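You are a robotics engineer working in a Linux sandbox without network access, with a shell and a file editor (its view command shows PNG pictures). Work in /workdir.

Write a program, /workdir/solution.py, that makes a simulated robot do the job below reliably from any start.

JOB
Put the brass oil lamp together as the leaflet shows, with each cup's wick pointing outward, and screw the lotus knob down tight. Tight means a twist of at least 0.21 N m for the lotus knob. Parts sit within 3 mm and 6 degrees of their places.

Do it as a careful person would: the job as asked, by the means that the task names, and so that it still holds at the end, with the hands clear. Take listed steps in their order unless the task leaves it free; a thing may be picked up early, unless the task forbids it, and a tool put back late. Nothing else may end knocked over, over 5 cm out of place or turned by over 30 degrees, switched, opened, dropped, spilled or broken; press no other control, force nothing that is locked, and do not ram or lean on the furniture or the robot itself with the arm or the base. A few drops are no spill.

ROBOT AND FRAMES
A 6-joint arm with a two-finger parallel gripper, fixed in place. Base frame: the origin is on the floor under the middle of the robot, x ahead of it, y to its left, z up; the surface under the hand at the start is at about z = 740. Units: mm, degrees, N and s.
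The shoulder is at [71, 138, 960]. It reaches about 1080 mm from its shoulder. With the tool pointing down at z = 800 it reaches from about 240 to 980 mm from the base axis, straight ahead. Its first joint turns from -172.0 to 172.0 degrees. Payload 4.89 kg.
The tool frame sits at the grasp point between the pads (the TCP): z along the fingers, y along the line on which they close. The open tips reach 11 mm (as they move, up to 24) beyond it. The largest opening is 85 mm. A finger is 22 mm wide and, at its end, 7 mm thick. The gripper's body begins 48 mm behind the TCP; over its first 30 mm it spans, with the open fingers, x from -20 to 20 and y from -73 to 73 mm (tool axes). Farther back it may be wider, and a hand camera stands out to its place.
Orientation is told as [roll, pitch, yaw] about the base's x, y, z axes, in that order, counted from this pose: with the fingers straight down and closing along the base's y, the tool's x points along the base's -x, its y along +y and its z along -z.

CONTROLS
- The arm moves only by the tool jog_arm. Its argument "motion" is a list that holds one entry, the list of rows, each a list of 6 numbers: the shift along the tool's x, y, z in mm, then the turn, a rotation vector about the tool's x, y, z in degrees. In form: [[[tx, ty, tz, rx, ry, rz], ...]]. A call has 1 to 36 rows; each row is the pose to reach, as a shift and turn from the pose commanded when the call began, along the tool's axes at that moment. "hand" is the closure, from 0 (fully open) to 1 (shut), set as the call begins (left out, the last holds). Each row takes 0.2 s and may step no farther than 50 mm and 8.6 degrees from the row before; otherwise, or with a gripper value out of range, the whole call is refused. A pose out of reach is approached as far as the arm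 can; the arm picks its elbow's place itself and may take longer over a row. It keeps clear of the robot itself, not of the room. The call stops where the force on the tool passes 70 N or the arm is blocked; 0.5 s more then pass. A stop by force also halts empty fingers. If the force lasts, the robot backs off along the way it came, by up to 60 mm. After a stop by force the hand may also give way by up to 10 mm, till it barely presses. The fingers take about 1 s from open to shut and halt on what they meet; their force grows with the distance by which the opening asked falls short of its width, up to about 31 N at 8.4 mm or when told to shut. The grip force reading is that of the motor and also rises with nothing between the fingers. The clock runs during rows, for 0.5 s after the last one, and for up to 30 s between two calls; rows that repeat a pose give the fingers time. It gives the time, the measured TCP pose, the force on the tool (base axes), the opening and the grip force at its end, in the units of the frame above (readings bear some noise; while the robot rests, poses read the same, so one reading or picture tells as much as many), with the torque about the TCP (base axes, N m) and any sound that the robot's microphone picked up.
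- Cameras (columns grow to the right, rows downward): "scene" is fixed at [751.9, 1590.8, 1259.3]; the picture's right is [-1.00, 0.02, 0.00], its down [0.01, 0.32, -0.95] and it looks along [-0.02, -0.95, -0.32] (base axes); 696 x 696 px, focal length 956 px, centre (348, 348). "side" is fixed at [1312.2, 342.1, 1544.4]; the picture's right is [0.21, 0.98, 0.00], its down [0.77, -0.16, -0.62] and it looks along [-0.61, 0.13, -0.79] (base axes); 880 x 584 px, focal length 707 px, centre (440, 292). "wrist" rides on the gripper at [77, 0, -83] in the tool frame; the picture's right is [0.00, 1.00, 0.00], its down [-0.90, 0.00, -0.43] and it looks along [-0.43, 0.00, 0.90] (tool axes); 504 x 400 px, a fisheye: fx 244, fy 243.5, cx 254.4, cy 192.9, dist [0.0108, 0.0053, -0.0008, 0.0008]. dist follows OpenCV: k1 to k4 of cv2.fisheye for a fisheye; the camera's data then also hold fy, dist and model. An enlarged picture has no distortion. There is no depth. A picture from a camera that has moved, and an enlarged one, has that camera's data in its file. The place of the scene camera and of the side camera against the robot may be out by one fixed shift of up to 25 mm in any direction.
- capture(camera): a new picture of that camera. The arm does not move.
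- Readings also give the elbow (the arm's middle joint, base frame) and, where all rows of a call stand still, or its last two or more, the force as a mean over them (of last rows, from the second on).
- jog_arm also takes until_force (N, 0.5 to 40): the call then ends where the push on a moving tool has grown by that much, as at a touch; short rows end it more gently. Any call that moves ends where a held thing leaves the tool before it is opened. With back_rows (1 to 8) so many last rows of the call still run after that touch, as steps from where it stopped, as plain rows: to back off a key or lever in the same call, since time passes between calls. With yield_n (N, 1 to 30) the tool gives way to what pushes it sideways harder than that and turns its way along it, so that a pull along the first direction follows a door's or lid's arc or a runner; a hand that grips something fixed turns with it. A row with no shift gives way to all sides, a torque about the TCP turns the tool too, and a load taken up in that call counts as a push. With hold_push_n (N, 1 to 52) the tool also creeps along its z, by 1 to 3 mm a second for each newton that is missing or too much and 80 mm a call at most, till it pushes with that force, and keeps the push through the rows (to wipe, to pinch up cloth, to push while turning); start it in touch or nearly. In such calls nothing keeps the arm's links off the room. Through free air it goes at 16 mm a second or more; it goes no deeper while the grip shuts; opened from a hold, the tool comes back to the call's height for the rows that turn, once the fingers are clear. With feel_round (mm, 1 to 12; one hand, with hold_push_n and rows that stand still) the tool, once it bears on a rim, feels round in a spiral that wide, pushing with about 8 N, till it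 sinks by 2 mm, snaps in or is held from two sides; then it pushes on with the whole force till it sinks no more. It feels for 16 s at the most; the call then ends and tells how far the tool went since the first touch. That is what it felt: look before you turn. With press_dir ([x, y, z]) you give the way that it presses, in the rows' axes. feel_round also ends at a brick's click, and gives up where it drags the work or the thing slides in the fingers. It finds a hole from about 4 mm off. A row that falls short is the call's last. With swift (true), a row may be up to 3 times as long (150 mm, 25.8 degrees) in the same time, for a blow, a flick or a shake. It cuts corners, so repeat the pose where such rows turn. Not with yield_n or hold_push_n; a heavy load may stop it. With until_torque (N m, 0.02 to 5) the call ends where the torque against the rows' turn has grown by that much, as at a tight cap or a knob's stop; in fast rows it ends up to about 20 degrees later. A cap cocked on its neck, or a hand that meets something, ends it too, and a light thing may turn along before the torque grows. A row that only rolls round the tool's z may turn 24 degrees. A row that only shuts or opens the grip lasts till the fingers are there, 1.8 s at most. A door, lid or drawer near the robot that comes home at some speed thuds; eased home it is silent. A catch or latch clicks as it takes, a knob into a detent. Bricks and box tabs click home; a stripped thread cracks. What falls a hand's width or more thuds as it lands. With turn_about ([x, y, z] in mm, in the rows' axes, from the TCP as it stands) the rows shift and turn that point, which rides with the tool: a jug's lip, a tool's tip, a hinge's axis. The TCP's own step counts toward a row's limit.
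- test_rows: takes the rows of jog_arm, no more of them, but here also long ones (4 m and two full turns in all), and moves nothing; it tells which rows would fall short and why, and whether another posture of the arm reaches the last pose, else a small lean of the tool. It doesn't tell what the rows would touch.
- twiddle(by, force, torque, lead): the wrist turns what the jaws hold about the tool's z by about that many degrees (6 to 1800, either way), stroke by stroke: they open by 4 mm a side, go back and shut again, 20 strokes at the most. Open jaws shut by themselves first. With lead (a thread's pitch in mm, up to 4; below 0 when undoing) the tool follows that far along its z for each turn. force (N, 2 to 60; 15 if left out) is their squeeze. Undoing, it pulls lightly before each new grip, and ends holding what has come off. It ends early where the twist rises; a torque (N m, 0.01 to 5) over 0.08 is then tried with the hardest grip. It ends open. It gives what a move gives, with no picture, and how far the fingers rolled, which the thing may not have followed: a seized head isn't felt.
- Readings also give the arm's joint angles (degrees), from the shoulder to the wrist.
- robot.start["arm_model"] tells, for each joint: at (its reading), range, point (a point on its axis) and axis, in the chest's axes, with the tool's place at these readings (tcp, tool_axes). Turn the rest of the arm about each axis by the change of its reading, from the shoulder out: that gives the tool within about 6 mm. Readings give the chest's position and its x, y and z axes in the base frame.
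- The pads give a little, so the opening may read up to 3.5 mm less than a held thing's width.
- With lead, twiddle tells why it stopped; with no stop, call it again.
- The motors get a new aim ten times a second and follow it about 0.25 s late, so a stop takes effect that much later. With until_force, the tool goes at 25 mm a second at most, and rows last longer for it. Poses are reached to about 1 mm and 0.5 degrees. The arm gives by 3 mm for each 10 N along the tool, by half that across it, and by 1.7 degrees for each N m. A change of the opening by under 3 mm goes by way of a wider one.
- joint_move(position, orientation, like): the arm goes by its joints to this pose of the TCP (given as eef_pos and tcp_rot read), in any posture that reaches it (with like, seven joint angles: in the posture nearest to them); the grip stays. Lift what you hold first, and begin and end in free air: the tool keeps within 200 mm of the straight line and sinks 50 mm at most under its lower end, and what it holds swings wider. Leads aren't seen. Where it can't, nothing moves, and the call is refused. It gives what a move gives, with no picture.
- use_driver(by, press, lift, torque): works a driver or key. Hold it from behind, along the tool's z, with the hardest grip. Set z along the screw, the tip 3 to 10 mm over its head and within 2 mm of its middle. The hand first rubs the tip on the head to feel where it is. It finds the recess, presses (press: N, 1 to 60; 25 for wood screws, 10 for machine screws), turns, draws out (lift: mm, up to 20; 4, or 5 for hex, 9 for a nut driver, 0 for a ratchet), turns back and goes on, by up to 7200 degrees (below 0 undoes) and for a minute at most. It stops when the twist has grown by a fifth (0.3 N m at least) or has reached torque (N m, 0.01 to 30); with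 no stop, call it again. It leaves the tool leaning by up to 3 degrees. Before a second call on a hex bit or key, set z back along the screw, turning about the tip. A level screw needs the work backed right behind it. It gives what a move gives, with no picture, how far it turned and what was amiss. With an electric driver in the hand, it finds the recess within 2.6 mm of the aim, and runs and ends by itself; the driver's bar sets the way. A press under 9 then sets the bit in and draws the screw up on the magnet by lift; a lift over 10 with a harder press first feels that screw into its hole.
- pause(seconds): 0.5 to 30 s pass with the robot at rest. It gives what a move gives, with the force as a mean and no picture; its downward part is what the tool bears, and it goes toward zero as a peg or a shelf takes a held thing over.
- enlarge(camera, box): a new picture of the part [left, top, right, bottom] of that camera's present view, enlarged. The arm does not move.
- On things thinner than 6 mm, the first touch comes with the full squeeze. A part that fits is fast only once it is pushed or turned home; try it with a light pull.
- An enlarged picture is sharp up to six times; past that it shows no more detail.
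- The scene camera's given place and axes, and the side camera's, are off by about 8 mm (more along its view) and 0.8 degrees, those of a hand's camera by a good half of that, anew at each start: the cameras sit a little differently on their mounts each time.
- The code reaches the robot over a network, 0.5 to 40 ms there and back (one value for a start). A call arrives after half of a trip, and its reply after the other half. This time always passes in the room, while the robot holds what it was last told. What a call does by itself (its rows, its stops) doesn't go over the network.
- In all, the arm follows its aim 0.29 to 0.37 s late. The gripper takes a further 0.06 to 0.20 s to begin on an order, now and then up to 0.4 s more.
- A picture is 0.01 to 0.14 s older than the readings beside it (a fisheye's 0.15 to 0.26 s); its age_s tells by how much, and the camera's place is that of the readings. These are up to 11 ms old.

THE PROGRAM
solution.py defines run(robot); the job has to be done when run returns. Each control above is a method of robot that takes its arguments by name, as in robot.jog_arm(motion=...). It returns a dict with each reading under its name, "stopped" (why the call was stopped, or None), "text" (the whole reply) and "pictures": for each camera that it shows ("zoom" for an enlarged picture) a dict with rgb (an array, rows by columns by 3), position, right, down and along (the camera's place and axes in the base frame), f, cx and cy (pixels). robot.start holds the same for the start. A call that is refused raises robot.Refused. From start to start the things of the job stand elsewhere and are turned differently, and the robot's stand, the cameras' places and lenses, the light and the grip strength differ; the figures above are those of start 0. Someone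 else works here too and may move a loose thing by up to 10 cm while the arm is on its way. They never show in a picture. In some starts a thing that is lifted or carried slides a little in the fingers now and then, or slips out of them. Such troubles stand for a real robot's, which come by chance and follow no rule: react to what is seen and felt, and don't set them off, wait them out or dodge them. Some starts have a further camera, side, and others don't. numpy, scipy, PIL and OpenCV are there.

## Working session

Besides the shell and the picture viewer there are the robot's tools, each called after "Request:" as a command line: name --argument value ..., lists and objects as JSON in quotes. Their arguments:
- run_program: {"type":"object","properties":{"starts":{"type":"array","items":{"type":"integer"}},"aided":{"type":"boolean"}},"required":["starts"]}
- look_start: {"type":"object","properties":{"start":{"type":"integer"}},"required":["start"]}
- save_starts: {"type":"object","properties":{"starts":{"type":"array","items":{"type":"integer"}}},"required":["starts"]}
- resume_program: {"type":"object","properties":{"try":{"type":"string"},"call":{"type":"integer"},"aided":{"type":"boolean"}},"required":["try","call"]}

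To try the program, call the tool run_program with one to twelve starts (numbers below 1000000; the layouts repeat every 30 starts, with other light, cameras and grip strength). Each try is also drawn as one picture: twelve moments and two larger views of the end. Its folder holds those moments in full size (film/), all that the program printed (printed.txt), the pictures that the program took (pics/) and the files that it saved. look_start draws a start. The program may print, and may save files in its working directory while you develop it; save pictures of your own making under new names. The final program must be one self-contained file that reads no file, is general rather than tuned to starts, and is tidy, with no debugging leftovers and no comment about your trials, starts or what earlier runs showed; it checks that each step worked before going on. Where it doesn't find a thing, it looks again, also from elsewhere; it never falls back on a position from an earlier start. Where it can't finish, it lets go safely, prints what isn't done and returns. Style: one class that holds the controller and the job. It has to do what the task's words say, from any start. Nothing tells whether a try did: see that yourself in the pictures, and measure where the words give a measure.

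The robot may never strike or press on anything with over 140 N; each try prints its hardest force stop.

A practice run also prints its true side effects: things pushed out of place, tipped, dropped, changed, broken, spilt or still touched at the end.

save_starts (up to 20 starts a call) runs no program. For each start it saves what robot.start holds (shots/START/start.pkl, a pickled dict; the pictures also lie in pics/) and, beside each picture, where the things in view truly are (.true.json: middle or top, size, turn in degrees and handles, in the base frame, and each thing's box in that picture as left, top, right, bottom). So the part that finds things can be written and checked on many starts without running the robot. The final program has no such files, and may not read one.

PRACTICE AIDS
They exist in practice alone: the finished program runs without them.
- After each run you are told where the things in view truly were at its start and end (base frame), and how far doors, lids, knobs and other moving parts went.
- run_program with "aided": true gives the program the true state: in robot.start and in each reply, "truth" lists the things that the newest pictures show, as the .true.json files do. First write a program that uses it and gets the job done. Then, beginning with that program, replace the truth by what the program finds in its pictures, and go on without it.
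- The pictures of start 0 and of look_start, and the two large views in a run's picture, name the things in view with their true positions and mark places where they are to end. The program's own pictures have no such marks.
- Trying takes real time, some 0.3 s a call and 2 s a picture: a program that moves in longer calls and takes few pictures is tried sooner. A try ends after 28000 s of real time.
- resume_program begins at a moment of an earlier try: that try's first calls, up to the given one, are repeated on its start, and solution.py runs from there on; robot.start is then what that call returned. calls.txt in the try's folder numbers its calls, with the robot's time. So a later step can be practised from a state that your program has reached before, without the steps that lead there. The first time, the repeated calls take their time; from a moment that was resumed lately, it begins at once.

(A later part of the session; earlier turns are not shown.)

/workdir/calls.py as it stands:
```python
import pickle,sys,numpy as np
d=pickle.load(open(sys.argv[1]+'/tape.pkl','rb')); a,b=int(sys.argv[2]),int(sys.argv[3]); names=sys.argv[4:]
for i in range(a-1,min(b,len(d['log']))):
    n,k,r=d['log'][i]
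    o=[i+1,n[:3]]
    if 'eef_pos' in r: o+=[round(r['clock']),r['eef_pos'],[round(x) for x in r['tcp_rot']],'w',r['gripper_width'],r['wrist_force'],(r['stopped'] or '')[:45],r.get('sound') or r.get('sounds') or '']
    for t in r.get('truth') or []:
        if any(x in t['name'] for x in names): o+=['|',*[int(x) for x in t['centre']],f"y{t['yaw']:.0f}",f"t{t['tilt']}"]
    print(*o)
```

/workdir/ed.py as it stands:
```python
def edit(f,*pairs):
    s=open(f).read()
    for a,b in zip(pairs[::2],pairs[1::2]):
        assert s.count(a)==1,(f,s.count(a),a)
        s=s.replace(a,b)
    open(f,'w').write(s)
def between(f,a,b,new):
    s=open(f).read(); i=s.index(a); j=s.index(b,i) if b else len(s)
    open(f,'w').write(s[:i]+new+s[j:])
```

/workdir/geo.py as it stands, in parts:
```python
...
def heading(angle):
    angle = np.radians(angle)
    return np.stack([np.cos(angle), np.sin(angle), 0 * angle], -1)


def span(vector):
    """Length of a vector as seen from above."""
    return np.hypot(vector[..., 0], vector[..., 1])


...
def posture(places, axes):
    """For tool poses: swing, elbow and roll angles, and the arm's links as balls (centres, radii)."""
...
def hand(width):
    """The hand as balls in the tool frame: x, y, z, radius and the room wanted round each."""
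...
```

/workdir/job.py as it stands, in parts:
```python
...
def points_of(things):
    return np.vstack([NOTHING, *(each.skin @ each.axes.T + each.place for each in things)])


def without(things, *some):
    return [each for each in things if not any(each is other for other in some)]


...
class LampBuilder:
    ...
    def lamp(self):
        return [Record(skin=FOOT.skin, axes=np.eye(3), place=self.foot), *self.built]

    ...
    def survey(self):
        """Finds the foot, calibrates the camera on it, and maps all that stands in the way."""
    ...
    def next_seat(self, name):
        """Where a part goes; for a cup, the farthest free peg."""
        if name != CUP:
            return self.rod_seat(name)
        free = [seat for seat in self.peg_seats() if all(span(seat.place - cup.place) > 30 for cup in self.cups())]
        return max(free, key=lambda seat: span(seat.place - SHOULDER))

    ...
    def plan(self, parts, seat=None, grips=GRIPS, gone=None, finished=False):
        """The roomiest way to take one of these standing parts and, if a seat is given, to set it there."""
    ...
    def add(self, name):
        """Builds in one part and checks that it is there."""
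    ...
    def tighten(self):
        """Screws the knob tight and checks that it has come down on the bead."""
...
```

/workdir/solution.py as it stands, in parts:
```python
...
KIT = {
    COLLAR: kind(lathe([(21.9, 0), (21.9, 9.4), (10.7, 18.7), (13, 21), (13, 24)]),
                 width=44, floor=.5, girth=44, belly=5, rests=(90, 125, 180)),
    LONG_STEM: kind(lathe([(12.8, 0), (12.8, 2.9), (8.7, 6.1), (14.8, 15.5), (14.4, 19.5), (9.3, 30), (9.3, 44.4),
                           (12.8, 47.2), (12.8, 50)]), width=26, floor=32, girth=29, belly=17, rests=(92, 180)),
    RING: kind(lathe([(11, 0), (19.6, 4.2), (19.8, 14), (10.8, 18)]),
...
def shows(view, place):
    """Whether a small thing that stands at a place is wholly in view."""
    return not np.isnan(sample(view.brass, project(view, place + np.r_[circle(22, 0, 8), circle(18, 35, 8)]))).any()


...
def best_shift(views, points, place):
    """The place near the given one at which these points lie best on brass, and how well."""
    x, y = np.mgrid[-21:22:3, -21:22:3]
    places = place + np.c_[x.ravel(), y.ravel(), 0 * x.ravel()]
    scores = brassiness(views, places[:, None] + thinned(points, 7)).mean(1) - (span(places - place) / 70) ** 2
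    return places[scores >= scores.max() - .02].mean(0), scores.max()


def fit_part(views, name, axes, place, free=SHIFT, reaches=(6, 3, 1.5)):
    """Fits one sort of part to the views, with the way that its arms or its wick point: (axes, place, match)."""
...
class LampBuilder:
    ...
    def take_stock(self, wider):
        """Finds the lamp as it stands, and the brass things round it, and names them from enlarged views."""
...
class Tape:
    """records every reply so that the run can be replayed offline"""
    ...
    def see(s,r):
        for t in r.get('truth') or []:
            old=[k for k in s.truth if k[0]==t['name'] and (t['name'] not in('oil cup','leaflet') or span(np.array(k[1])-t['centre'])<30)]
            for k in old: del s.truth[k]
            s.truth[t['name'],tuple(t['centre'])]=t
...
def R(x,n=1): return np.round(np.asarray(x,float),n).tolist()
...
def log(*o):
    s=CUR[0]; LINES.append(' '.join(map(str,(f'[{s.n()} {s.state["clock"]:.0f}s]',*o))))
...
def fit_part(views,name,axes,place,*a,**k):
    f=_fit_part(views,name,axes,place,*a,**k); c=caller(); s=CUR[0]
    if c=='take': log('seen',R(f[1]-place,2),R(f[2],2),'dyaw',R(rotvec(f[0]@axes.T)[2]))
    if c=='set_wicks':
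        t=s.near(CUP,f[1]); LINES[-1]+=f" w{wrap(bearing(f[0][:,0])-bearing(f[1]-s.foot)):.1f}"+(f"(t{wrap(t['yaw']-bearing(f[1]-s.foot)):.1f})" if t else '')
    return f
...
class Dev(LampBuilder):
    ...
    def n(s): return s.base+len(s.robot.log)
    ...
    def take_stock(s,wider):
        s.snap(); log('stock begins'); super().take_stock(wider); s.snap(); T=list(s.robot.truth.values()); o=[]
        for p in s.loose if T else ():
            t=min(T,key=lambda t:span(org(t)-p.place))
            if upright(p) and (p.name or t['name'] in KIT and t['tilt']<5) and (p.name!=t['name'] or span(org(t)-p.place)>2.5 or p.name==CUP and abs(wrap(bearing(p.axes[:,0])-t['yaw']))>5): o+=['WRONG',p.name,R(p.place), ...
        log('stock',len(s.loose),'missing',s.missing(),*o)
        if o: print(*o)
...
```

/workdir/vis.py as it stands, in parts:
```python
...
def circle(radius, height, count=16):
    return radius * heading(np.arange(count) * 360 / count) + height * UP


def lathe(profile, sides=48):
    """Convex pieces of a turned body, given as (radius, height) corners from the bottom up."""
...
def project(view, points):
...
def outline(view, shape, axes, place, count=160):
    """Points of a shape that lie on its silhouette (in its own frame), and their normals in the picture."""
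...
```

```bash
cd /workdir; grep -v -E "put miss|enter miss" runs/024_start2/log.txt | cut -c1-250
```

```text
[0 0s] start
[69 106s] stock begins foot[-0.2,-0.0,0.0]m0.80
[130 168s] stock 16 missing []
[130 168s] take bell collar [432.0, 844.0, 740.0] room 1.0 tilt 36.0 yaw 48.0 
[134 194s] seen [-0.09, 0.08, 0.0] 0.83 dyaw 0.0 grip 42.4 [0.1, -1.1, 2.7]
[137 201s] put bell collar [316.0, 814.0, 770.0] 200.0 lamp[0.3,0.1,0.0]r0.0m0.95
[153 231s] rod foot[0.1,-0.6,0.0]m0.92 ON bell collar (0, 770.0)
[155 235s] take long stem [447.0, 737.0, 740.0] room 1.0 tilt 36.0 yaw -228.0 
[157 241s] seen [-0.02, -0.54, 0.0] 0.78 dyaw 0.0 grip 25.2 [0.4, 0.5, 0.2]
[160 247s] put long stem [316.0, 813.0, 794.0] 176.0 lamp[-0.0,0.9,0.0]r0.0m0.88
[172 271s] rod foot[-0.1,0.3,0.0]m0.92 ON long stem (0, 794.0)
[174 272s] take wide ring [534.0, 873.0, 740.0] room -0.49 tilt 36.0 yaw 66.0 
[176 288s] seen [-0.8, 0.19, 0.0] 0.69 dyaw 0.0 grip 37.9 [-0.1, -0.1, 1.8]
[179 294s] put wide ring [316.0, 813.0, 844.0] 126.0 lamp[0.2,-0.4,0.0]r0.0m0.91
[191 315s] rod foot[-0.4,0.5,0.0]m0.84 ON wide ring (0, 844.0)
[193 318s] take five-armed carrier [502.0, 622.0, 740.0] room 1.0 tilt 20.0 yaw -228.0 
[195 325s] seen [-0.35, 0.26, 0.0] 0.83 dyaw 0.0 grip 25.7 [-0.1, 0.3, 0.4]
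[198 331s] put five-armed carrier [316.0, 814.0, 862.0] 108.0 lamp[0.2,-0.2,0.0]r0.0m0.88
[210 351s] rod foot[0.4,-0.2,0.0]m0.70 ON five-armed carrier (0, 862.0)
[212 353s] pegs foot[0.0,-0.0,0.0]m0.82 c0.05/0.25 c0.05/0.25 c0.05/0.25 c0.13/0.44 c0.06/0.25 lamp[-0.0,0.3,0.0]r-0.1m0.85
[214 357s] take oil cup [194.0, 832.0, 740.0] room 1.0 tilt 6.0 yaw 0.0 
[219 370s] seen [0.46, -0.09, 0.0] 0.73 dyaw -0.0 grip 36.1 [-0.1, 1.2, -0.1]
[222 375s] put oil cup [362.0, 858.0, 866.0] 9.0 lamp[-0.0,0.8,0.0]r0.0m0.67
[233 394s] pegs foot[0.1,-0.1,0.0]m0.83 c0.05/0.25 c0.72/0.94 c0.04/0.25 c0.05/0.25 c0.06/0.25 lamp[0.0,0.3,0.0]r0.1m0.79
[238 403s] take oil cup [154.0, 749.0, 740.0] room 1.0 tilt 6.0 yaw -72.0 
[241 415s] seen [0.33, -0.55, 0.0] 0.76 dyaw 1.0 grip 36.1 [0.0, 0.0, 0.3]
[244 421s] put oil cup [288.0, 871.0, 866.0] 9.0 lamp[-0.6,0.5,0.0]r0.0m0.71
[255 441s] pegs foot[-0.0,0.1,0.0]m0.83 c0.05/0.25 c0.63/0.94 c0.66/0.92 c0.04/0.25 c0.06/0.25 lamp[0.0,0.0,0.0]r0.0m0.64
[257 445s] take oil cup [249.0, 693.0, 740.0] room 1.0 tilt -0.0 yaw -204.0 
[259 449s] seen [0.06, 0.31, 0.0] 0.72 dyaw 0.5 grip 34.9 [0.0, 0.0, 0.6]
[262 456s] put oil cup [373.0, 783.0, 866.0] 9.0 lamp[-0.4,0.0,0.0]r0.0m0.50
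[273 477s] pegs foot[-0.2,0.1,0.0]m0.82 c0.70/0.94 c0.64/0.94 c0.71/0.93 c0.12/0.24 c0.09/0.21 lamp[0.5,-0.1,0.0]r1.9m0.59
[277 487s] take oil cup [-19.0, 796.0, 740.0] room 1.0 tilt -0.0 yaw -54.0 
[280 497s] seen [0.81, -0.46, 0.0] 0.71 dyaw 1.0 grip 35.7 [1.1, -0.5, 3.0]
[283 504s] put oil cup [253.0, 804.0, 866.0] 9.0 lamp[-0.5,-0.3,0.0]r0.0m0.55
[291 522s] pegs foot[-0.1,-0.3,0.0]m0.84 c0.71/0.94 c0.73/0.94 c0.73/0.94 c0.75/0.98 c0.06/0.21 lamp[-0.2,-0.3,0.0]r2.3m0.73
[293 524s] take oil cup [155.0, 605.0, 740.0] room 1.0 tilt 6.0 yaw -66.0 
[296 535s] seen [0.0, 0.0, 0.0] 0.0 dyaw -0.0
[296 535s] TROUBLE [((8, 'the oil cup is not where it was'), 1)] None
[298 538s] stock begins foot[-0.3,0.2,0.0]m0.60
[319 574s] rod foot[0.7,0.1,0.0]m0.66
[321 578s] pegs foot[-0.3,0.3,0.0]m0.84 c0.71/0.94 c0.73/0.94 c0.73/0.93 c0.75/0.97 c0.05/0.22 lamp[-0.2,-0.5,0.0]r1.1m0.71
[364 650s] tumbled oil cup 4 [155.1, 538.8, 740.0] tilt 0.0 m 0.72 ([154.0, 545.0, 754.0], 0)
[364 650s] stock 8 missing []
[364 650s] take oil cup [155.0, 539.0, 740.0] room 1.0 tilt -0.0 yaw -78.0 
[366 654s] seen [0.13, 0.07, 0.0] 0.63 dyaw -0.0 grip 35.7 [-0.1, -0.3, 0.2]
[369 661s] put oil cup [305.0, 751.0, 866.0] 9.0 lamp[-0.5,-0.5,0.0]r0.0m0.59
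[376 675s] pegs foot[-0.4,-0.1,0.0]m0.83 c0.71/0.94 c0.74/0.94 c0.72/0.94 c0.74/0.97 c0.74/1.00 lamp[-0.1,-0.3,0.0]r2.7m0.72
[378 680s] pegs foot[-0.1,-0.2,0.0]m0.83 c0.71/0.94 c0.74/0.94 c0.72/0.93 c0.75/0.97 c0.74/0.99 lamp[-0.1,-0.3,0.0]r2.5m0.74 w1.2(t1.7) w0.3(t0.8) w-1.6(t-2.0) w1.0(t0.5) w-0.0(t-0.5)
[385 682s] take short stem [275.0, 509.0, 740.0] room 1.0 tilt -0.0 yaw -144.0 
[387 686s] seen [-0.08, 0.18, 0.0] 0.94 dyaw 0.0 grip 23.4 [0.0, -0.2, 0.1]
[390 692s] put short stem [316.0, 813.0, 884.0] 86.0 lamp[-0.2,-0.5,0.0]r0.0m0.61
[402 711s] rod foot[0.4,-0.0,0.0]m0.63 ON short stem (0, 884.0)
[405 719s] take top bowl [355.0, 662.0, 740.0] room 1.0 tilt -0.0 yaw 12.0 
[409 724s] seen [-0.11, -0.06, 0.0] 0.94 dyaw 0.0 grip 19.3 [-0.3, -0.3, 1.3]
[412 730s] put top bowl [316.0, 813.0, 920.0] 50.0 lamp[0.3,0.1,0.0]r0.0m0.72
[422 746s] rod foot[0.7,0.0,0.0]m0.61 ON top bowl (0, 920.0)
[424 748s] take small bead [75.0, 632.0, 740.0] room 1.0 tilt -0.0 yaw 12.0 
[426 752s] seen [0.26, 0.22, 0.0] 0.83 dyaw 0.0 grip 39.3 [0.3, -0.4, 0.5]
[427 756s] TROUBLE [((8, 'the oil cup is not where it was'), 1), ((11, 'the fingers met something on the way to the small bead'), 1)] stopped in row 5: the force on the tool changed by as much as was asked; the commanded pose now lies on the row's li
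[429 760s] stock begins foot[-0.7,-0.0,0.0]m0.50
[450 793s] rod foot[0.2,0.4,0.0]m0.50
[453 801s] pegs foot[-7.8,-1.3,0.0]m0.11
[455 805s] TROUBLE [((8, 'the oil cup is not where it was'), 1), ((11, 'the fingers met something on the way to the small bead'), 1), ((11, 'the lamp is no longer where it was'), 1)] None
[456 808s] stock begins foot[-0.4,-0.5,0.0]m0.51
[476 836s] rod foot[0.4,0.1,0.0]m0.61
[478 839s] pegs foot[-8.9,-1.0,0.0]m0.11 c0.64/0.94 c0.66/0.94 c0.65/0.94 c0.67/0.98 c0.70/0.99 lamp[-0.6,-0.2,0.0]r4.7m0.64
[498 880s] stock 5 missing []
[498 880s] take small bead [75.0, 632.0, 740.0] room 1.0 tilt 6.0 yaw -84.0 
[500 885s] seen [0.46, -0.04, 0.0] 0.85 dyaw 0.0 grip 24.6 [0.2, 1.0, -0.6]
[503 891s] put small bead [316.0, 813.0, 946.0] 24.0 lamp[0.1,-0.3,0.0]r0.0m0.60
[515 908s] rod foot[0.3,-0.1,0.0]m0.60 ON small bead (0, 946.0)
[517 910s] take lotus knob [44.0, 747.0, 740.0] room 1.0 tilt -0.0 yaw 12.0 
[519 914s] seen [0.26, 0.39, 0.0] 0.37 dyaw 0.0 grip 28.7 [1.1, 0.2, -0.4]
[522 921s] put lotus knob [317.0, 813.0, 960.0] 10.0 lamp[-0.1,0.5,0.0]r0.0m0.65
[533 989s] screw 720 False 1002.9 720.0 None
[534 990s] rod foot[0.1,-0.0,0.0]m0.60 ON lotus knob (0, 965.0) grip 28.7 [0.6, 1.2, 1.0]
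[540 1063s] screw 1080 False 999.5 1000.0 None
[541 1110s] screw 1080 True 998.5 434.0 the twist at the wrist rose to the torque asked for hten[-0.5,-0.0,-4.1]m0.42
[554 1132s] pegs foot[0.0,0.0,0.0]m0.00
[557 1140s] TROUBLE [((11, 'the fingers met something on the way to the small bead'), 1), ((11, 'the lamp is no longer where it was'), 1), ((13, 'the lamp is no longer where it was'), 1)] None
[558 1143s] stock begins foot[-0.8,-0.0,0.0]m0.51
[578 1170s] rod foot[0.0,0.2,0.0]m0.51
[581 1178s] pegs foot[-6.1,-0.0,0.0]m0.12 c0.65/0.94 c0.65/0.94 c0.64/0.93 c0.68/0.97 c0.70/0.99 lamp[0.1,-0.2,0.0]r-1.4m0.65
[593 1200s] stock 3 missing []
[593 1200s] pegs foot[-8.7,-1.3,0.0]m0.11 c0.65/0.94 c0.67/0.94 c0.63/0.93 c0.66/0.97 c0.69/0.99 lamp[0.2,-0.2,0.0]r-3.5m0.64 w0.9(t1.6) w1.5(t1.2) w-1.3(t-1.6) w1.0(t0.7) w-0.4(t-0.7)
```

```bash
cd /workdir
cp solution.py old/sol_024.py
cat > rp.py <<'E'
"""offline replay of a tape from a snap: at(run,n) -> Dev whose robot replays calls n.."""
import pickle,sys,numpy as np,importlib
def load(run): return pickle.load(open(f'/workdir/runs/{run}/tape.pkl','rb'))
class End(Exception): pass
class Fake:
    class Refused(Exception): pass
    def __init__(s,T,n): s.T=T; s.i=n; s.start=T['start']
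    def __getattr__(s,name):
        def call(**k):
            if s.i>=len(s.T['log']): raise End()
            nm,kk,r=s.T['log'][s.i]
            if nm!=name: raise End(f'diverged at {s.i}: {name} vs {nm}')
            s.i+=1; return r
        return call
def at(S,T,n):
    s=S.Dev.__new__(S.Dev)
    class U(pickle.Unpickler):
        def find_class(self,m,c):
            try: return super().find_class(m,c)
            except Exception: return getattr(S,c)
    import io
    s.__dict__.update(U(io.BytesIO(T['snaps'][n])).load()); s.robot=S.Tape(Fake(T,n)); s.base=n; S.CUR[:]=[s]; S.log('replay')
    for _,_,r in T['log'][:n]: s.robot.see(r)
    return s
E
cat > t24.py <<'E'
import rp,solution as S,numpy as np
T=rp.load('024_start1'); print(sorted(T['snaps'])[:8])
s=rp.at(S,T,69)
o=S.LampBuilder.name_parts
def np_(self,places,zooms):
    for p in places:
        views=[v for v in zooms if S.shows(v,p)]
        fits=[(round(float(S.fit_part(views,n,np.eye(3),p if n==S.CARRIER else S.best_shift(views,S.KIT[n].skin,p)[0],reaches=(9,4,2,1.5))[2]),2),n) for n in S.KIT] if views else []
        print(S.R(p,0),len(views),sorted(fits)[::-1][:2])
    import pickle; pickle.dump((places,zooms),open('v/z.pkl','wb'))
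    return o(self,places,zooms)
S.LampBuilder.name_parts=np_
s.take_stock(0)
E
python3 t24.py; python3 calls.py 024_start2 425 429 2>&1 | cut -c1-400 | head -20
```

```text
[69, 127, 144, 162, 179, 191, 210, 212]
[261.0, 649.0, 740.0] 4 [(0.81, 'top bowl'), (0.06, 'bell collar')]
[-141.0, 856.0, 740.0] 4 [(0.16, 'bell collar'), (0.15, 'wide ring')]
[438.0, 862.0, 740.0] 3 [(0.65, 'bell collar'), (0.3, 'wide ring')]
[285.0, 838.0, 740.0] 5 [(0.68, 'wide ring'), (0.26, 'oil cup')]
[-159.0, 766.0, 740.0] 3 [(0.16, 'wide ring'), (0.16, 'bell collar')]
[426.0, 619.0, 740.0] 3 [(0.75, 'five-armed carrier'), (0.16, 'small bead')]
[-66.0, 823.0, 740.0] 5 [(0.66, 'oil cup'), (0.22, 'wide ring')]
[249.0, 913.0, 740.0] 3 [(0.51, 'oil cup'), (0.29, 'lotus knob')]
[-12.0, 550.0, 740.0] 1 [(0.81, 'oil cup'), (0.39, 'wide ring')]
[171.0, 685.0, 740.0] 6 [(0.54, 'oil cup'), (0.24, 'lotus knob')]
[30.0, 676.0, 740.0] 3 [(0.46, 'oil cup'), (0.3, 'lotus knob')]
[-120.0, 763.0, 740.0] 7 [(0.14, 'bell collar'), (0.11, 'long stem')]
[363.0, 883.0, 740.0] 4 [(0.79, 'long stem'), (0.36, 'lotus knob')]
[-9.0, 790.0, 740.0] 3 [(0.49, 'lotus knob'), (0.26, 'short stem')]
[198.0, 763.0, 740.0] 3 [(0.9, 'short stem'), (0.45, 'small bead')]
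[-132.0, 679.0, 740.0] 3 [(0.27, 'wide ring'), (0.27, 'bell collar')]
[-339.0, 583.0, 740.0] 1 [(0.62, 'small bead'), (0.21, 'bell collar')]
[150.0, 616.0, 740.0] 3 [(0.6, 'small bead'), (0.21, 'short stem')]
[387.0, 571.0, 740.0] 3 [(0.3, 'small bead'), (0.26, 'short stem')]
[480.0, 640.0, 740.0] 3 [(0.24, 'small bead'), (0.23, 'short stem')]
[420.0, 682.0, 740.0] 3 [(0.26, 'small bead'), (0.26, 'short stem')]
[363.0, 640.0, 740.0] 4 [(0.29, 'short stem'), (0.28, 'lotus knob')]
[459.0, 571.0, 740.0] 3 [(0.2, 'small bead'), (0.19, 'lotus knob')]
WRONG small bead [-338.3, 580.9, 739.8] 0.0 leaflet [-310.0, 406.0, 873.0] -180.0 0 WRONG None [150.4, 615.6, 739.8] 0.0 small bead [150.0, 613.0, 747.0] 165.0 0
Traceback (most recent call last):
  File "/workdir/calls.py", line 2, in <module>
    d=pickle.load(open(sys.argv[1]+'/tape.pkl','rb')); a,b=int(sys.argv[2]),int(sys.argv[3]); names=sys.argv[4:]
                  ~~~~^^^^^^^^^^^^^^^^^^^^^^^^^^^^^^
FileNotFoundError: [Errno 2] No such file or directory: '024_start2/tape.pkl'
```

```bash
cd /workdir; cat ov.py; cat calls.py; python3 calls.py runs/024_start2 425 428 2>&1 | cut -c1-500 | head -20
cat > t25.py <<'E'
import pickle,numpy as np,solution as S,cv2
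places,zooms=pickle.load(open('v/z.pkl','rb'))
tiles=[]
for name,p in (('small bead',[150,613.5,740]),('oil cup',[32,676,740]),('lotus knob',[-6,790,740]),('small bead',[-338.3,580.9,740])):
    p=np.array(p,float); row=[]
    for v in [v for v in zooms if S.shows(v,p)][:4]:
        ax,pl,m=S.fit_part([v],name,np.eye(3),p); print(name,S.R(pl-p),round(m,2),S.R(v.eye,0))
        c=S.project(v,p+15*S.UP).astype(int); sc=np.linalg.norm(S.project(v,p+15*S.UP+v.axes[0]*35)-c)
        im=np.dstack([np.nan_to_num(v.grey),np.nan_to_num(v.grey),np.nan_to_num(v.brass)*255]).astype(np.uint8)[...,::-1].copy()
        M=np.array([[150/sc,0,150-c[0]*150/sc],[0,150/sc,150-c[1]*150/sc]]); im=cv2.warpAffine(im,M,(300,300))
        pts,_=S.outline(v,S.KIT[name].shape,ax,p); 
        for q in (S.project(v,pts@ax.T+p)-.5)@M[:,:2].T+M[:,2]: cv2.circle(im,tuple(q.round().astype(int).tolist()),1,(0,255,0),-1)
        row.append(im)
    row+=[np.zeros((300,300,3),np.uint8)]*(4-len(row)); tiles.append(np.hstack(row))
cv2.imwrite('v/a.png',np.vstack(tiles)[...,::-1])
E
python3 t25.py
```

```text
from replay import *
def load(run,n=None):
    d=pickle.load(open(run+'/tape.pkl','rb')); s=LampBuilder.__new__(LampBuilder)
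    k=max(x for x in d['snaps'] if n is None or x<=n); s.__dict__.update(pickle.loads(d['snaps'][k])); return d,s
def view_at(d,s,i):
    """view of log entry i"""
    j=i
    while 'eef_pos' not in d['log'][j][2]: j-=1
    s.state=d['log'][j][2]; pic=list(d['log'][i][2]['pictures'].values())[0]
    v=view_of(pic); v.tcp,v.tool=s.pose(); s.aimed(v); v.rgb=pic['rgb'].copy(); v.pic=pic; return v
def draw(v,pts,col=(255,0,0),r=1):
    for p in project(v,pts): cv2.circle(v.rgb,(int(p[0]),int(p[1])),r,col,-1)
def rim(v,shape,ax,pl,col=(0,255,0)): draw(v,outline(v,shape,ax,pl)[0]@ax.T+pl,col)
def save(vs,n=3,size=None):
    ims=[v.rgb if size is None else cv2.resize(v.rgb,(size,size),interpolation=cv2.INTER_AREA) for v in vs]
    while len(ims)%n: ims.append(ims[0]*0)
    cv2.imwrite('v/a.png',np.vstack([np.hstack(ims[i:i+n]) for i in range(0,len(ims),n)])[...,::-1])
import pickle,sys,numpy as np
d=pickle.load(open(sys.argv[1]+'/tape.pkl','rb')); a,b=int(sys.argv[2]),int(sys.argv[3]); names=sys.argv[4:]
for i in range(a-1,min(b,len(d['log']))):
    n,k,r=d['log'][i]
    o=[i+1,n[:3]]
    if 'eef_pos' in r: o+=[round(r['clock']),r['eef_pos'],[round(x) for x in r['tcp_rot']],'w',r['gripper_width'],r['wrist_force'],(r['stopped'] or '')[:45],r.get('sound') or r.get('sounds') or '']
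    for t in r.get('truth') or []:
        if any(x in t['name'] for x in names): o+=['|',*[int(x) for x in t['centre']],f"y{t['yaw']:.0f}",f"t{t['tilt']}"]
    print(*o)
425 jog 752 [70.1, 634.4, 828.9] [0, 0, 12] w 39.3 [-0.3, -0.5, 0.1]  
426 enl
427 jog 756 [76.5, 631.7, 762.8] [0, 0, 12] w 39.3 [0.3, -0.4, 0.5] stopped in row 5: the force on the tool chang 
428 pau 758 [76.5, 631.7, 762.8] [0, 0, 12] w 39.3 [-0.2, -0.2, -0.7]  Traceback (most recent call last):
  File "/workdir/t25.py", line 7, in <module>
    ax,pl,m=S.fit_part([v],name,np.eye(3),p); print(name,S.R(pl-p),round(m,2),S.R(v.eye,0))
            ~~~~~~~~~~^^^^^^^^^^^^^^^^^^^^^^
  File "/workdir/solution.py", line 1346, in fit_part
    f=_fit_part(views,name,axes,place,*a,**k); c=caller(); s=CUR[0]
                                                             ~~~^^^
IndexError: list index out of range
```

View /workdir/v/a.png

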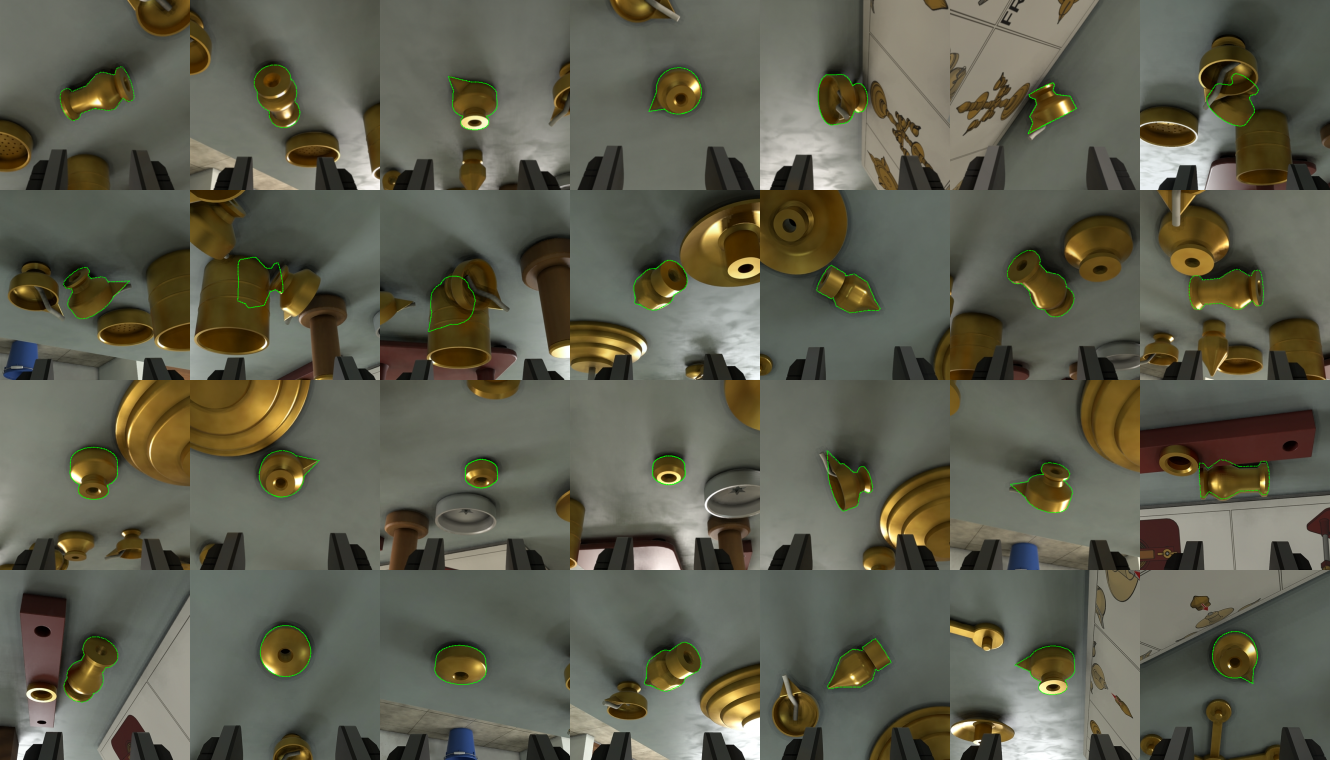

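```bash
cd /workdir; sed -i 's/S.fit_part(/S._fit_part(/' t25.py; sed -i 's/^places,zooms/S.fit=S._fit\nplaces,zooms/' t25.py; python3 t25.py; python3 - <<'E'
import rp
T=rp.load('024_start2')
print(T['log'][426][1]); print(T['log'][426][2]['text'][:900])
E
```

```text
small bead [-0.0, -0.4, 0.0] 0.61 [250.0, 800.0, 1158.0]
small bead [0.9, 0.3, 0.0] 0.65 [-42.0, 800.0, 1158.0]
small bead [0.3, -0.0, 0.0] 0.72 [163.0, 812.0, 1157.0]
oil cup [-1.0, -0.7, 0.0] 0.73 [250.0, 800.0, 1158.0]
oil cup [0.4, 0.1, 0.0] 0.62 [-42.0, 800.0, 1158.0]
oil cup [0.5, -0.1, 0.0] 0.63 [-42.0, 800.0, 1158.0]
lotus knob [0.1, 0.6, 0.0] 0.54 [-29.0, 737.0, 1160.0]
lotus knob [0.2, 0.1, 0.0] 0.6 [-42.0, 800.0, 1158.0]
lotus knob [-0.6, -0.3, 0.0] 0.52 [163.0, 812.0, 1157.0]
small bead [0.1, 0.1, 0.0] 0.62 [-29.0, 737.0, 1160.0]
{'motion': [[[-4.508896108746216, -3.416811028292626, 0.48998669546140483, 0.30017415215328885, 0.09947607148731084, 0.20026129169209864], [-4.439955638293232, -3.6236312846280354, 39.98938507813431, 0.30017415215328885, 0.09947607148731084, 0.20026129169209864], [-4.403169523798304, -3.733989011800978, 61.06596581276561, 0.30017415215328885, 0.09947607148731084, 0.20026129169209864], [-4.400551531249457, -3.741842945585867, 62.565942966538, 0.30017415215328885, 0.09947607148731084, 0.20026129169209864], [-4.3979335387006095, -3.749696879370756, 64.0659201203104, 0.30017415215328885, 0.09947607148731084, 0.20026129169209864]]], 'until_force': 4}
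clock: 755.9
eef_pos: [76.5, 631.7, 762.8]
tcp_rot: [-0.3, 0.1, 11.7]
wrist_force: [0.3, -0.4, 0.5]
wrist_torque: [-0.01, -0.04, -0.03]
gripper_width: 39.3
grasp_force: 0.0
joint angles: [76.3, 37.4, 0.0, 100.9, 138.0, 90.0, 64.6]
elbow: [116.3, 251.8, 1298.6]
joints allow a turn about the tool's z of: [110.0, -240.0]
chest position: [0.1, 0.0, 960.0]
chest axes: [[1.0, 0.0, 0.0], [0.0, 1.0, 0.0], [0.0, 0.0, 1.0]]
stopped in row 5: the force on the tool changed by as much as was asked; the commanded pose now lies on the row's line, as far along as the tool got
```

View /workdir/v/a.png

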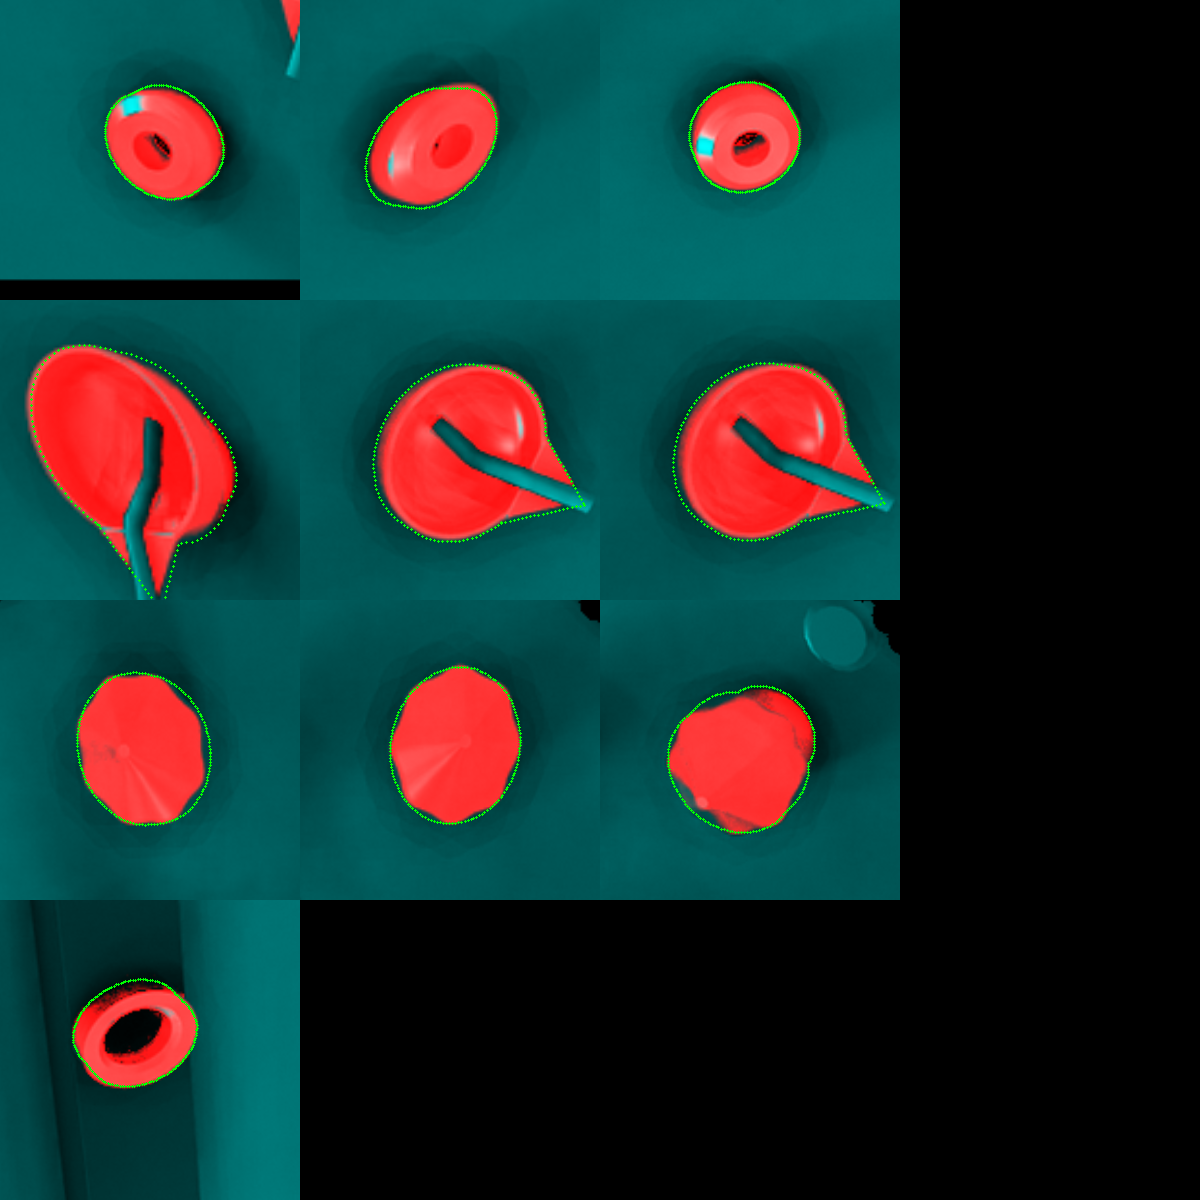

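```bash
cd /workdir; cat > t26.py <<'E'
import rp,solution as S,numpy as np,sys
from scipy.spatial import cKDTree
T=rp.load(sys.argv[1]); n=int(sys.argv[2]); name=sys.argv[3]
s=rp.at(S,T,n)
for t in T['start']['truth']+list(s.robot.truth.values()):
    if t['name'] not in S.KIT: print(t['name'],t['centre'],t['size'],t['yaw'])
parts=[p for p in s.loose if p.name==name]
way=s.plan(parts,s.next_seat(name)); print(way.room,way.seat_room,S.R(way.offset))
P=(way.part.place+way.offset)[None]; A=way.axes[None]
sw,bend,roll,c,r=S.posture(P,A); print('bend',bend)
b=S.hand(way.opening); C=np.r_[c[0],P[0]+b[:,:3]@A[0].T]; Rr=np.r_[r,b[:,3]]
for nm,pts in (('sheets',s.sheets),('clutter',s.clutter),('loose',S.points_of(S.without(s.loose,way.part))),('lamp',np.r_[S.points_of(s.lamp()),S.ROD+s.foot])):
    d,i=cKDTree(pts).query(C); k=(d-Rr).argmin(); print(nm,round((d-Rr)[k],1),k,len(r),S.R(C[k],0),S.R(pts[i[k]],0))
import cv2
im=np.full((1000,1400,3),255,np.uint8); px=lambda p:(int(700+p[0]-s.foot[0]+0),int(500-(p[1]-s.foot[1]+150)))
for p in s.sheets: cv2.circle(im,px(p),1,(255,0,0),-1)
for p in s.clutter[np.argsort(s.clutter[:,2])]: cv2.circle(im,px(p),2,(0,int(np.clip(200-(p[2]-740),0,255)),int(np.clip(p[2]-740,0,255))),-1)
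for p in S.points_of(s.loose+s.lamp()): cv2.circle(im,px(p),1,(0,180,220),-1)
for p,q in zip(C,Rr): cv2.circle(im,px(p),int(q),(120,120,120),1)
cv2.imwrite('v/a.png',im)
E
python3 t26.py 024_start2 174 "wide ring"
```

```text
lamp foot [316.0, 813.0, 855.0] [128.0, 128.0, 230.0] 176.0
wooden piston [-80.0, 630.0, 776.0] [44.0, 44.0, 72.0] 0.0
star die [-70.0, 545.0, 748.0] [58.0, 58.0, 16.0] 0.0
star die [-70.0, 545.0, 748.0] [58.0, 58.0, 16.0] 0.0
leaflet [-260.0, 356.0, 873.0] [420.0, 193.0, 265.0] 180.0
wooden piston [-80.0, 630.0, 776.0] [44.0, 44.0, 72.0] 0.0
leaflet [272.0, 336.0, 873.0] [420.0, 193.0, 265.0] 176.0
press barrel [-80.0, 715.0, 768.0] [51.0, 51.0, 56.0] 0.0
brass die [-90.0, 805.0, 748.0] [58.0, 58.0, 16.0] 0.0
lamp foot [316.0, 813.0, 855.0] [128.0, 128.0, 230.0] 176.0
-0.4905180062642046 1.0 [-5.8, -13.1, 25.8]
bend [47.86477]
sheets -7.4 9 46 [103.0, 275.0, 1041.0] [105.0, 285.0, 1005.0]
clutter 16.2 141 46 [479.0, 749.0, 793.0] [493.0, 741.0, 762.0]
loose 70.5 141 46 [479.0, 749.0, 793.0] [521.0, 687.0, 744.0]
lamp 97.6 114 46 [468.0, 854.0, 797.0] [378.0, 830.0, 744.0]
```

View /workdir/v/a.png

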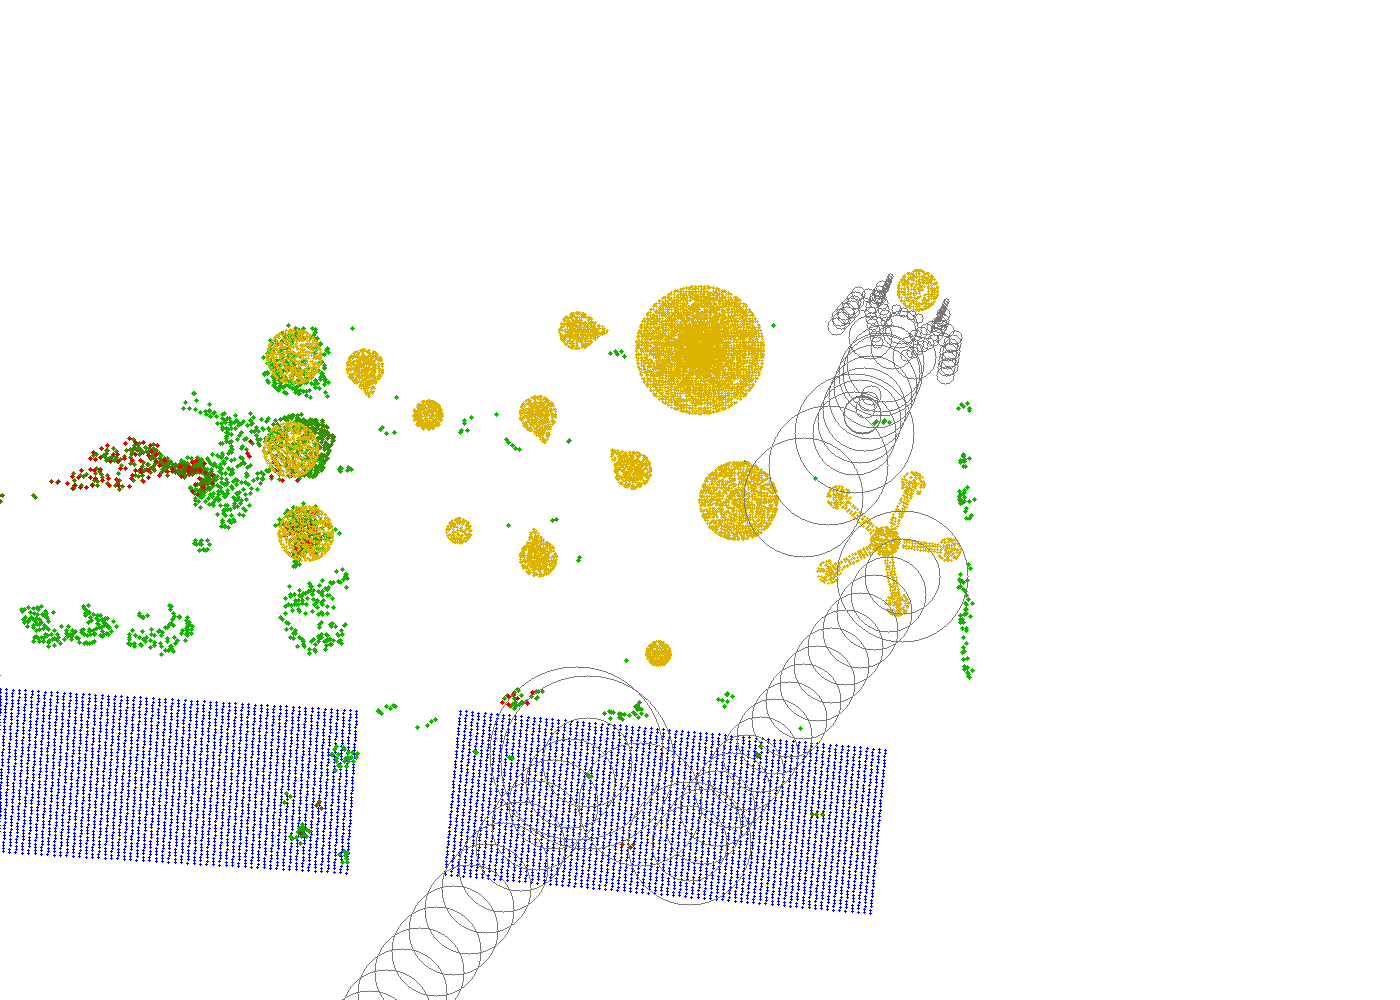

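```bash
cd /workdir; cat > t27.py <<'E'
import rp,solution as S,numpy as np,sys,pickle
out={}
for run in ('024_start1','024_start2','024_start17'):
    T=rp.load(run); s=S.Dev(S.Tape(rp.Fake(T,0)))
    o=S.leaflets
    def lf(cloud,table,centre):
        out[run]=(cloud,table,centre,[t for t in s.robot.truth.values() if t['name']=='leaflet']); raise rp.End()
    S.leaflets=lf
    try: s.survey()
    except rp.End: pass
    S.leaflets=o
    cloud,table,centre,L=out[run]; sheets,_=o(cloud,table,centre)
    for t in L:
        c=np.array(t['centre']); 
        n=S.heading(t['yaw']-90); 
        if (centre-c)@n<0: n=-n
        e=np.cross(n,S.UP); top=c-52*n; 
        res=lambda p:(p-top)@n-(1005-p[:,2])/np.tan(np.radians(61))
        p=cloud[(abs((cloud-c)@e)<210)&(abs(res(cloud))<25)]
        print(run,c,t['yaw'],len(p),[(int(z),int(((p[:,2]>z)&(p[:,2]<z+50)).sum()),round(float(np.median(res(p[(p[:,2]>z)&(p[:,2]<z+50)]))),1)) for z in range(760,1000,50) if ((p[:,2]>z)&(p[:,2]<z+50)).any()])
        for sh in sheets.reshape(-1,50,70,3):
            if S.span(sh.mean((0,1))-c)<100: print('   model top',S.R(res(sh[-1,[0,-1]])),'bottom',S.R(res(sh[0,[0,-1]])),'ends',S.R((sh[-1,[0,-1]]-c)@e))
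pickle.dump(out,open('v/clouds.pkl','wb'))
E
python3 t27.py
```

```text
024_start1 [-310.  406.  873.] -180.0 4187 [(760, 849, 0.9), (810, 1236, 0.4), (860, 1048, -0.2), (910, 719, -0.8), (960, 174, 1.6)]
   model top [1.0, -2.8] bottom [2.8, -0.9] ends [237.6, -202.3]
024_start1 [156. 399. 873.] 174.0 7372 [(760, 2047, 0.9), (810, 2149, -0.2), (860, 1453, -0.6), (910, 906, 0.5), (960, 375, -1.5)]
   model top [-3.5, 1.2] bottom [-0.6, 4.1] ends [-217.2, 213.9]
024_start2 [-260.  356.  873.] 180.0 2495 [(760, 942, 7.4), (810, 684, 2.0), (860, 380, -3.9), (910, 264, -3.1), (960, 29, -2.8)]
   model top [-13.8, 13.1] bottom [1.1, 28.0] ends [223.2, -216.0]
024_start2 [272. 336. 873.] 176.0 6769 [(760, 2064, 2.3), (810, 2408, -0.7), (860, 1317, -3.8), (910, 465, -4.7), (960, 19, -5.2)]
   model top [-19.0, -9.9] bottom [-2.0, 7.0] ends [220.3, -206.5]
024_start17 [419. 218. 873.] 134.0 7845 [(760, 2278, 6.9), (810, 2310, 4.9), (860, 1515, 3.3), (910, 883, 2.5), (960, 361, 2.1)]
   model top [-0.1, 1.1] bottom [6.6, 7.8] ends [210.5, -217.5]
```

```bash
cd /workdir; cat > t28.py <<'E'
import rp,solution as S,numpy as np,sys,pickle
sets=[]
o=S._fit
for run,n,m in (('024_start1',536,549),('024_start2',517,534),('024_start17',346,392)):
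    T=rp.load(run)
    def grab(views,shape,axes,place,*a,**k):
        r=o(views,shape,axes,place,*a,**k)
        if shape is S.KIT[S.KNOB].shape: sets.append((views,r[1])); raise rp.End()
        return r
    S._fit=grab
    for k,f in ((n,lambda s:s.add(S.KNOB)),(m+2,lambda s:s.tighten())):
        ks=[x for x in T['snaps'] if x<=k]; s=rp.at(S,T,max(ks))
        try: f(s)
        except rp.End as e: print(run,k,e)
places,zooms=pickle.load(open('v/z.pkl','rb')); p=np.array([-6,790,740.]); sets.append(([v for v in zooms if S.shows(v,p)],p))
pickle.dump(sets,open('v/knob.pkl','wb'))
from scipy.optimize import minimize
def prof(x): return [(x[0],0),(x[0],x[1]),(x[2],x[1]+.3),(x[3],x[4]),(x[5],x[6]),(x[7],45),(1.1,53)]
def sc(x): return [o(v,S.lathe(prof(x)),np.eye(3),p,S.SHIFT,(3,1.5))[2] for v,p in sets]
x=np.array([11.3,12.2,8.6,14.5,19.3,14.3,30.9,5]); best=np.mean(sc(x)); print(np.round(sc(x),2))
for it in range(3):
  for i in range(8):
    for d in (.8,-.8,.3,-.3):
        y=x.copy(); y[i]+=d*(2 if i in(1,4,6) else 1); v=np.mean(sc(y))
        if v>best: best,x=v,y
print(np.round(x,1),np.round(sc(x),2))
E
python3 t28.py
```

```text
024_start1 536 Traceback (most recent call last):
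  File "/workdir/t28.py", line 13, in <module>
    try: f(s)
         ~^^^
  File "/workdir/t28.py", line 11, in <lambda>
    for k,f in ((n,lambda s:s.add(S.KNOB)),(m+2,lambda s:s.tighten())):
                                                         ~~~~~~~~~^^
  File "/workdir/solution.py", line 1259, in tighten
    knob, seat = next(part for part in self.built if part.name == KNOB), self.rod_seat(KNOB)
                 ~~~~^^^^^^^^^^^^^^^^^^^^^^^^^^^^^^^^^^^^^^^^^^^^^^^^^^
StopIteration
```

```bash
cd /workdir; python3 - <<'E'
from ed import *
edit('t28.py',"(m+2,lambda","(m+3,lambda","except rp.End as e","except (rp.End,StopIteration) as e")
E
python3 t28.py
```

```text
024_start1 536 
024_start1 552 
024_start2 517 
024_start2 537 
024_start17 346 
024_start17 395 
[0.38 0.43 0.37 0.42 0.46 0.36 0.49]
[11.  12.6  7.  13.7 18.7 14.3 30.9  5. ] [0.43 0.42 0.33 0.4  0.47 0.35 0.63]
```

```bash
cd /workdir; cat > t29.py <<'E'
import pickle,numpy as np,solution as S,cv2
S.fit=S._fit
sets=pickle.load(open('v/knob.pkl','rb')); tiles=[]; name=S.KNOB
for views,p in sets[:6]:
    for v in views[:3]:
        c=S.project(v,p+25*S.UP).astype(int); sc=np.linalg.norm(S.project(v,p+25*S.UP+v.axes[0]*32)-c)
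        g=np.nan_to_num(v.grey); im=np.dstack([g,g,g*(1-np.nan_to_num(v.brass)*.7)]).clip(0,255); im=(255*(im/255)**.6).astype(np.uint8)
        M=np.array([[150/sc,0,150-c[0]*150/sc],[0,150/sc,150-c[1]*150/sc]]); im=cv2.warpAffine(im,M,(300,300))
        pts,_=S.outline(v,S.KIT[name].shape,np.eye(3),p)
        for q in (S.project(v,pts+p)-.5)@M[:,:2].T+M[:,2]: cv2.circle(im,tuple(q.round().astype(int).tolist()),1,(255,0,0),-1)
        tiles.append(im)
cv2.imwrite('v/a.png',np.vstack([np.hstack(tiles[i:i+4]) for i in (0,4,8)])[...,::-1])
E
python3 t29.py
```

```text
(no output)
```

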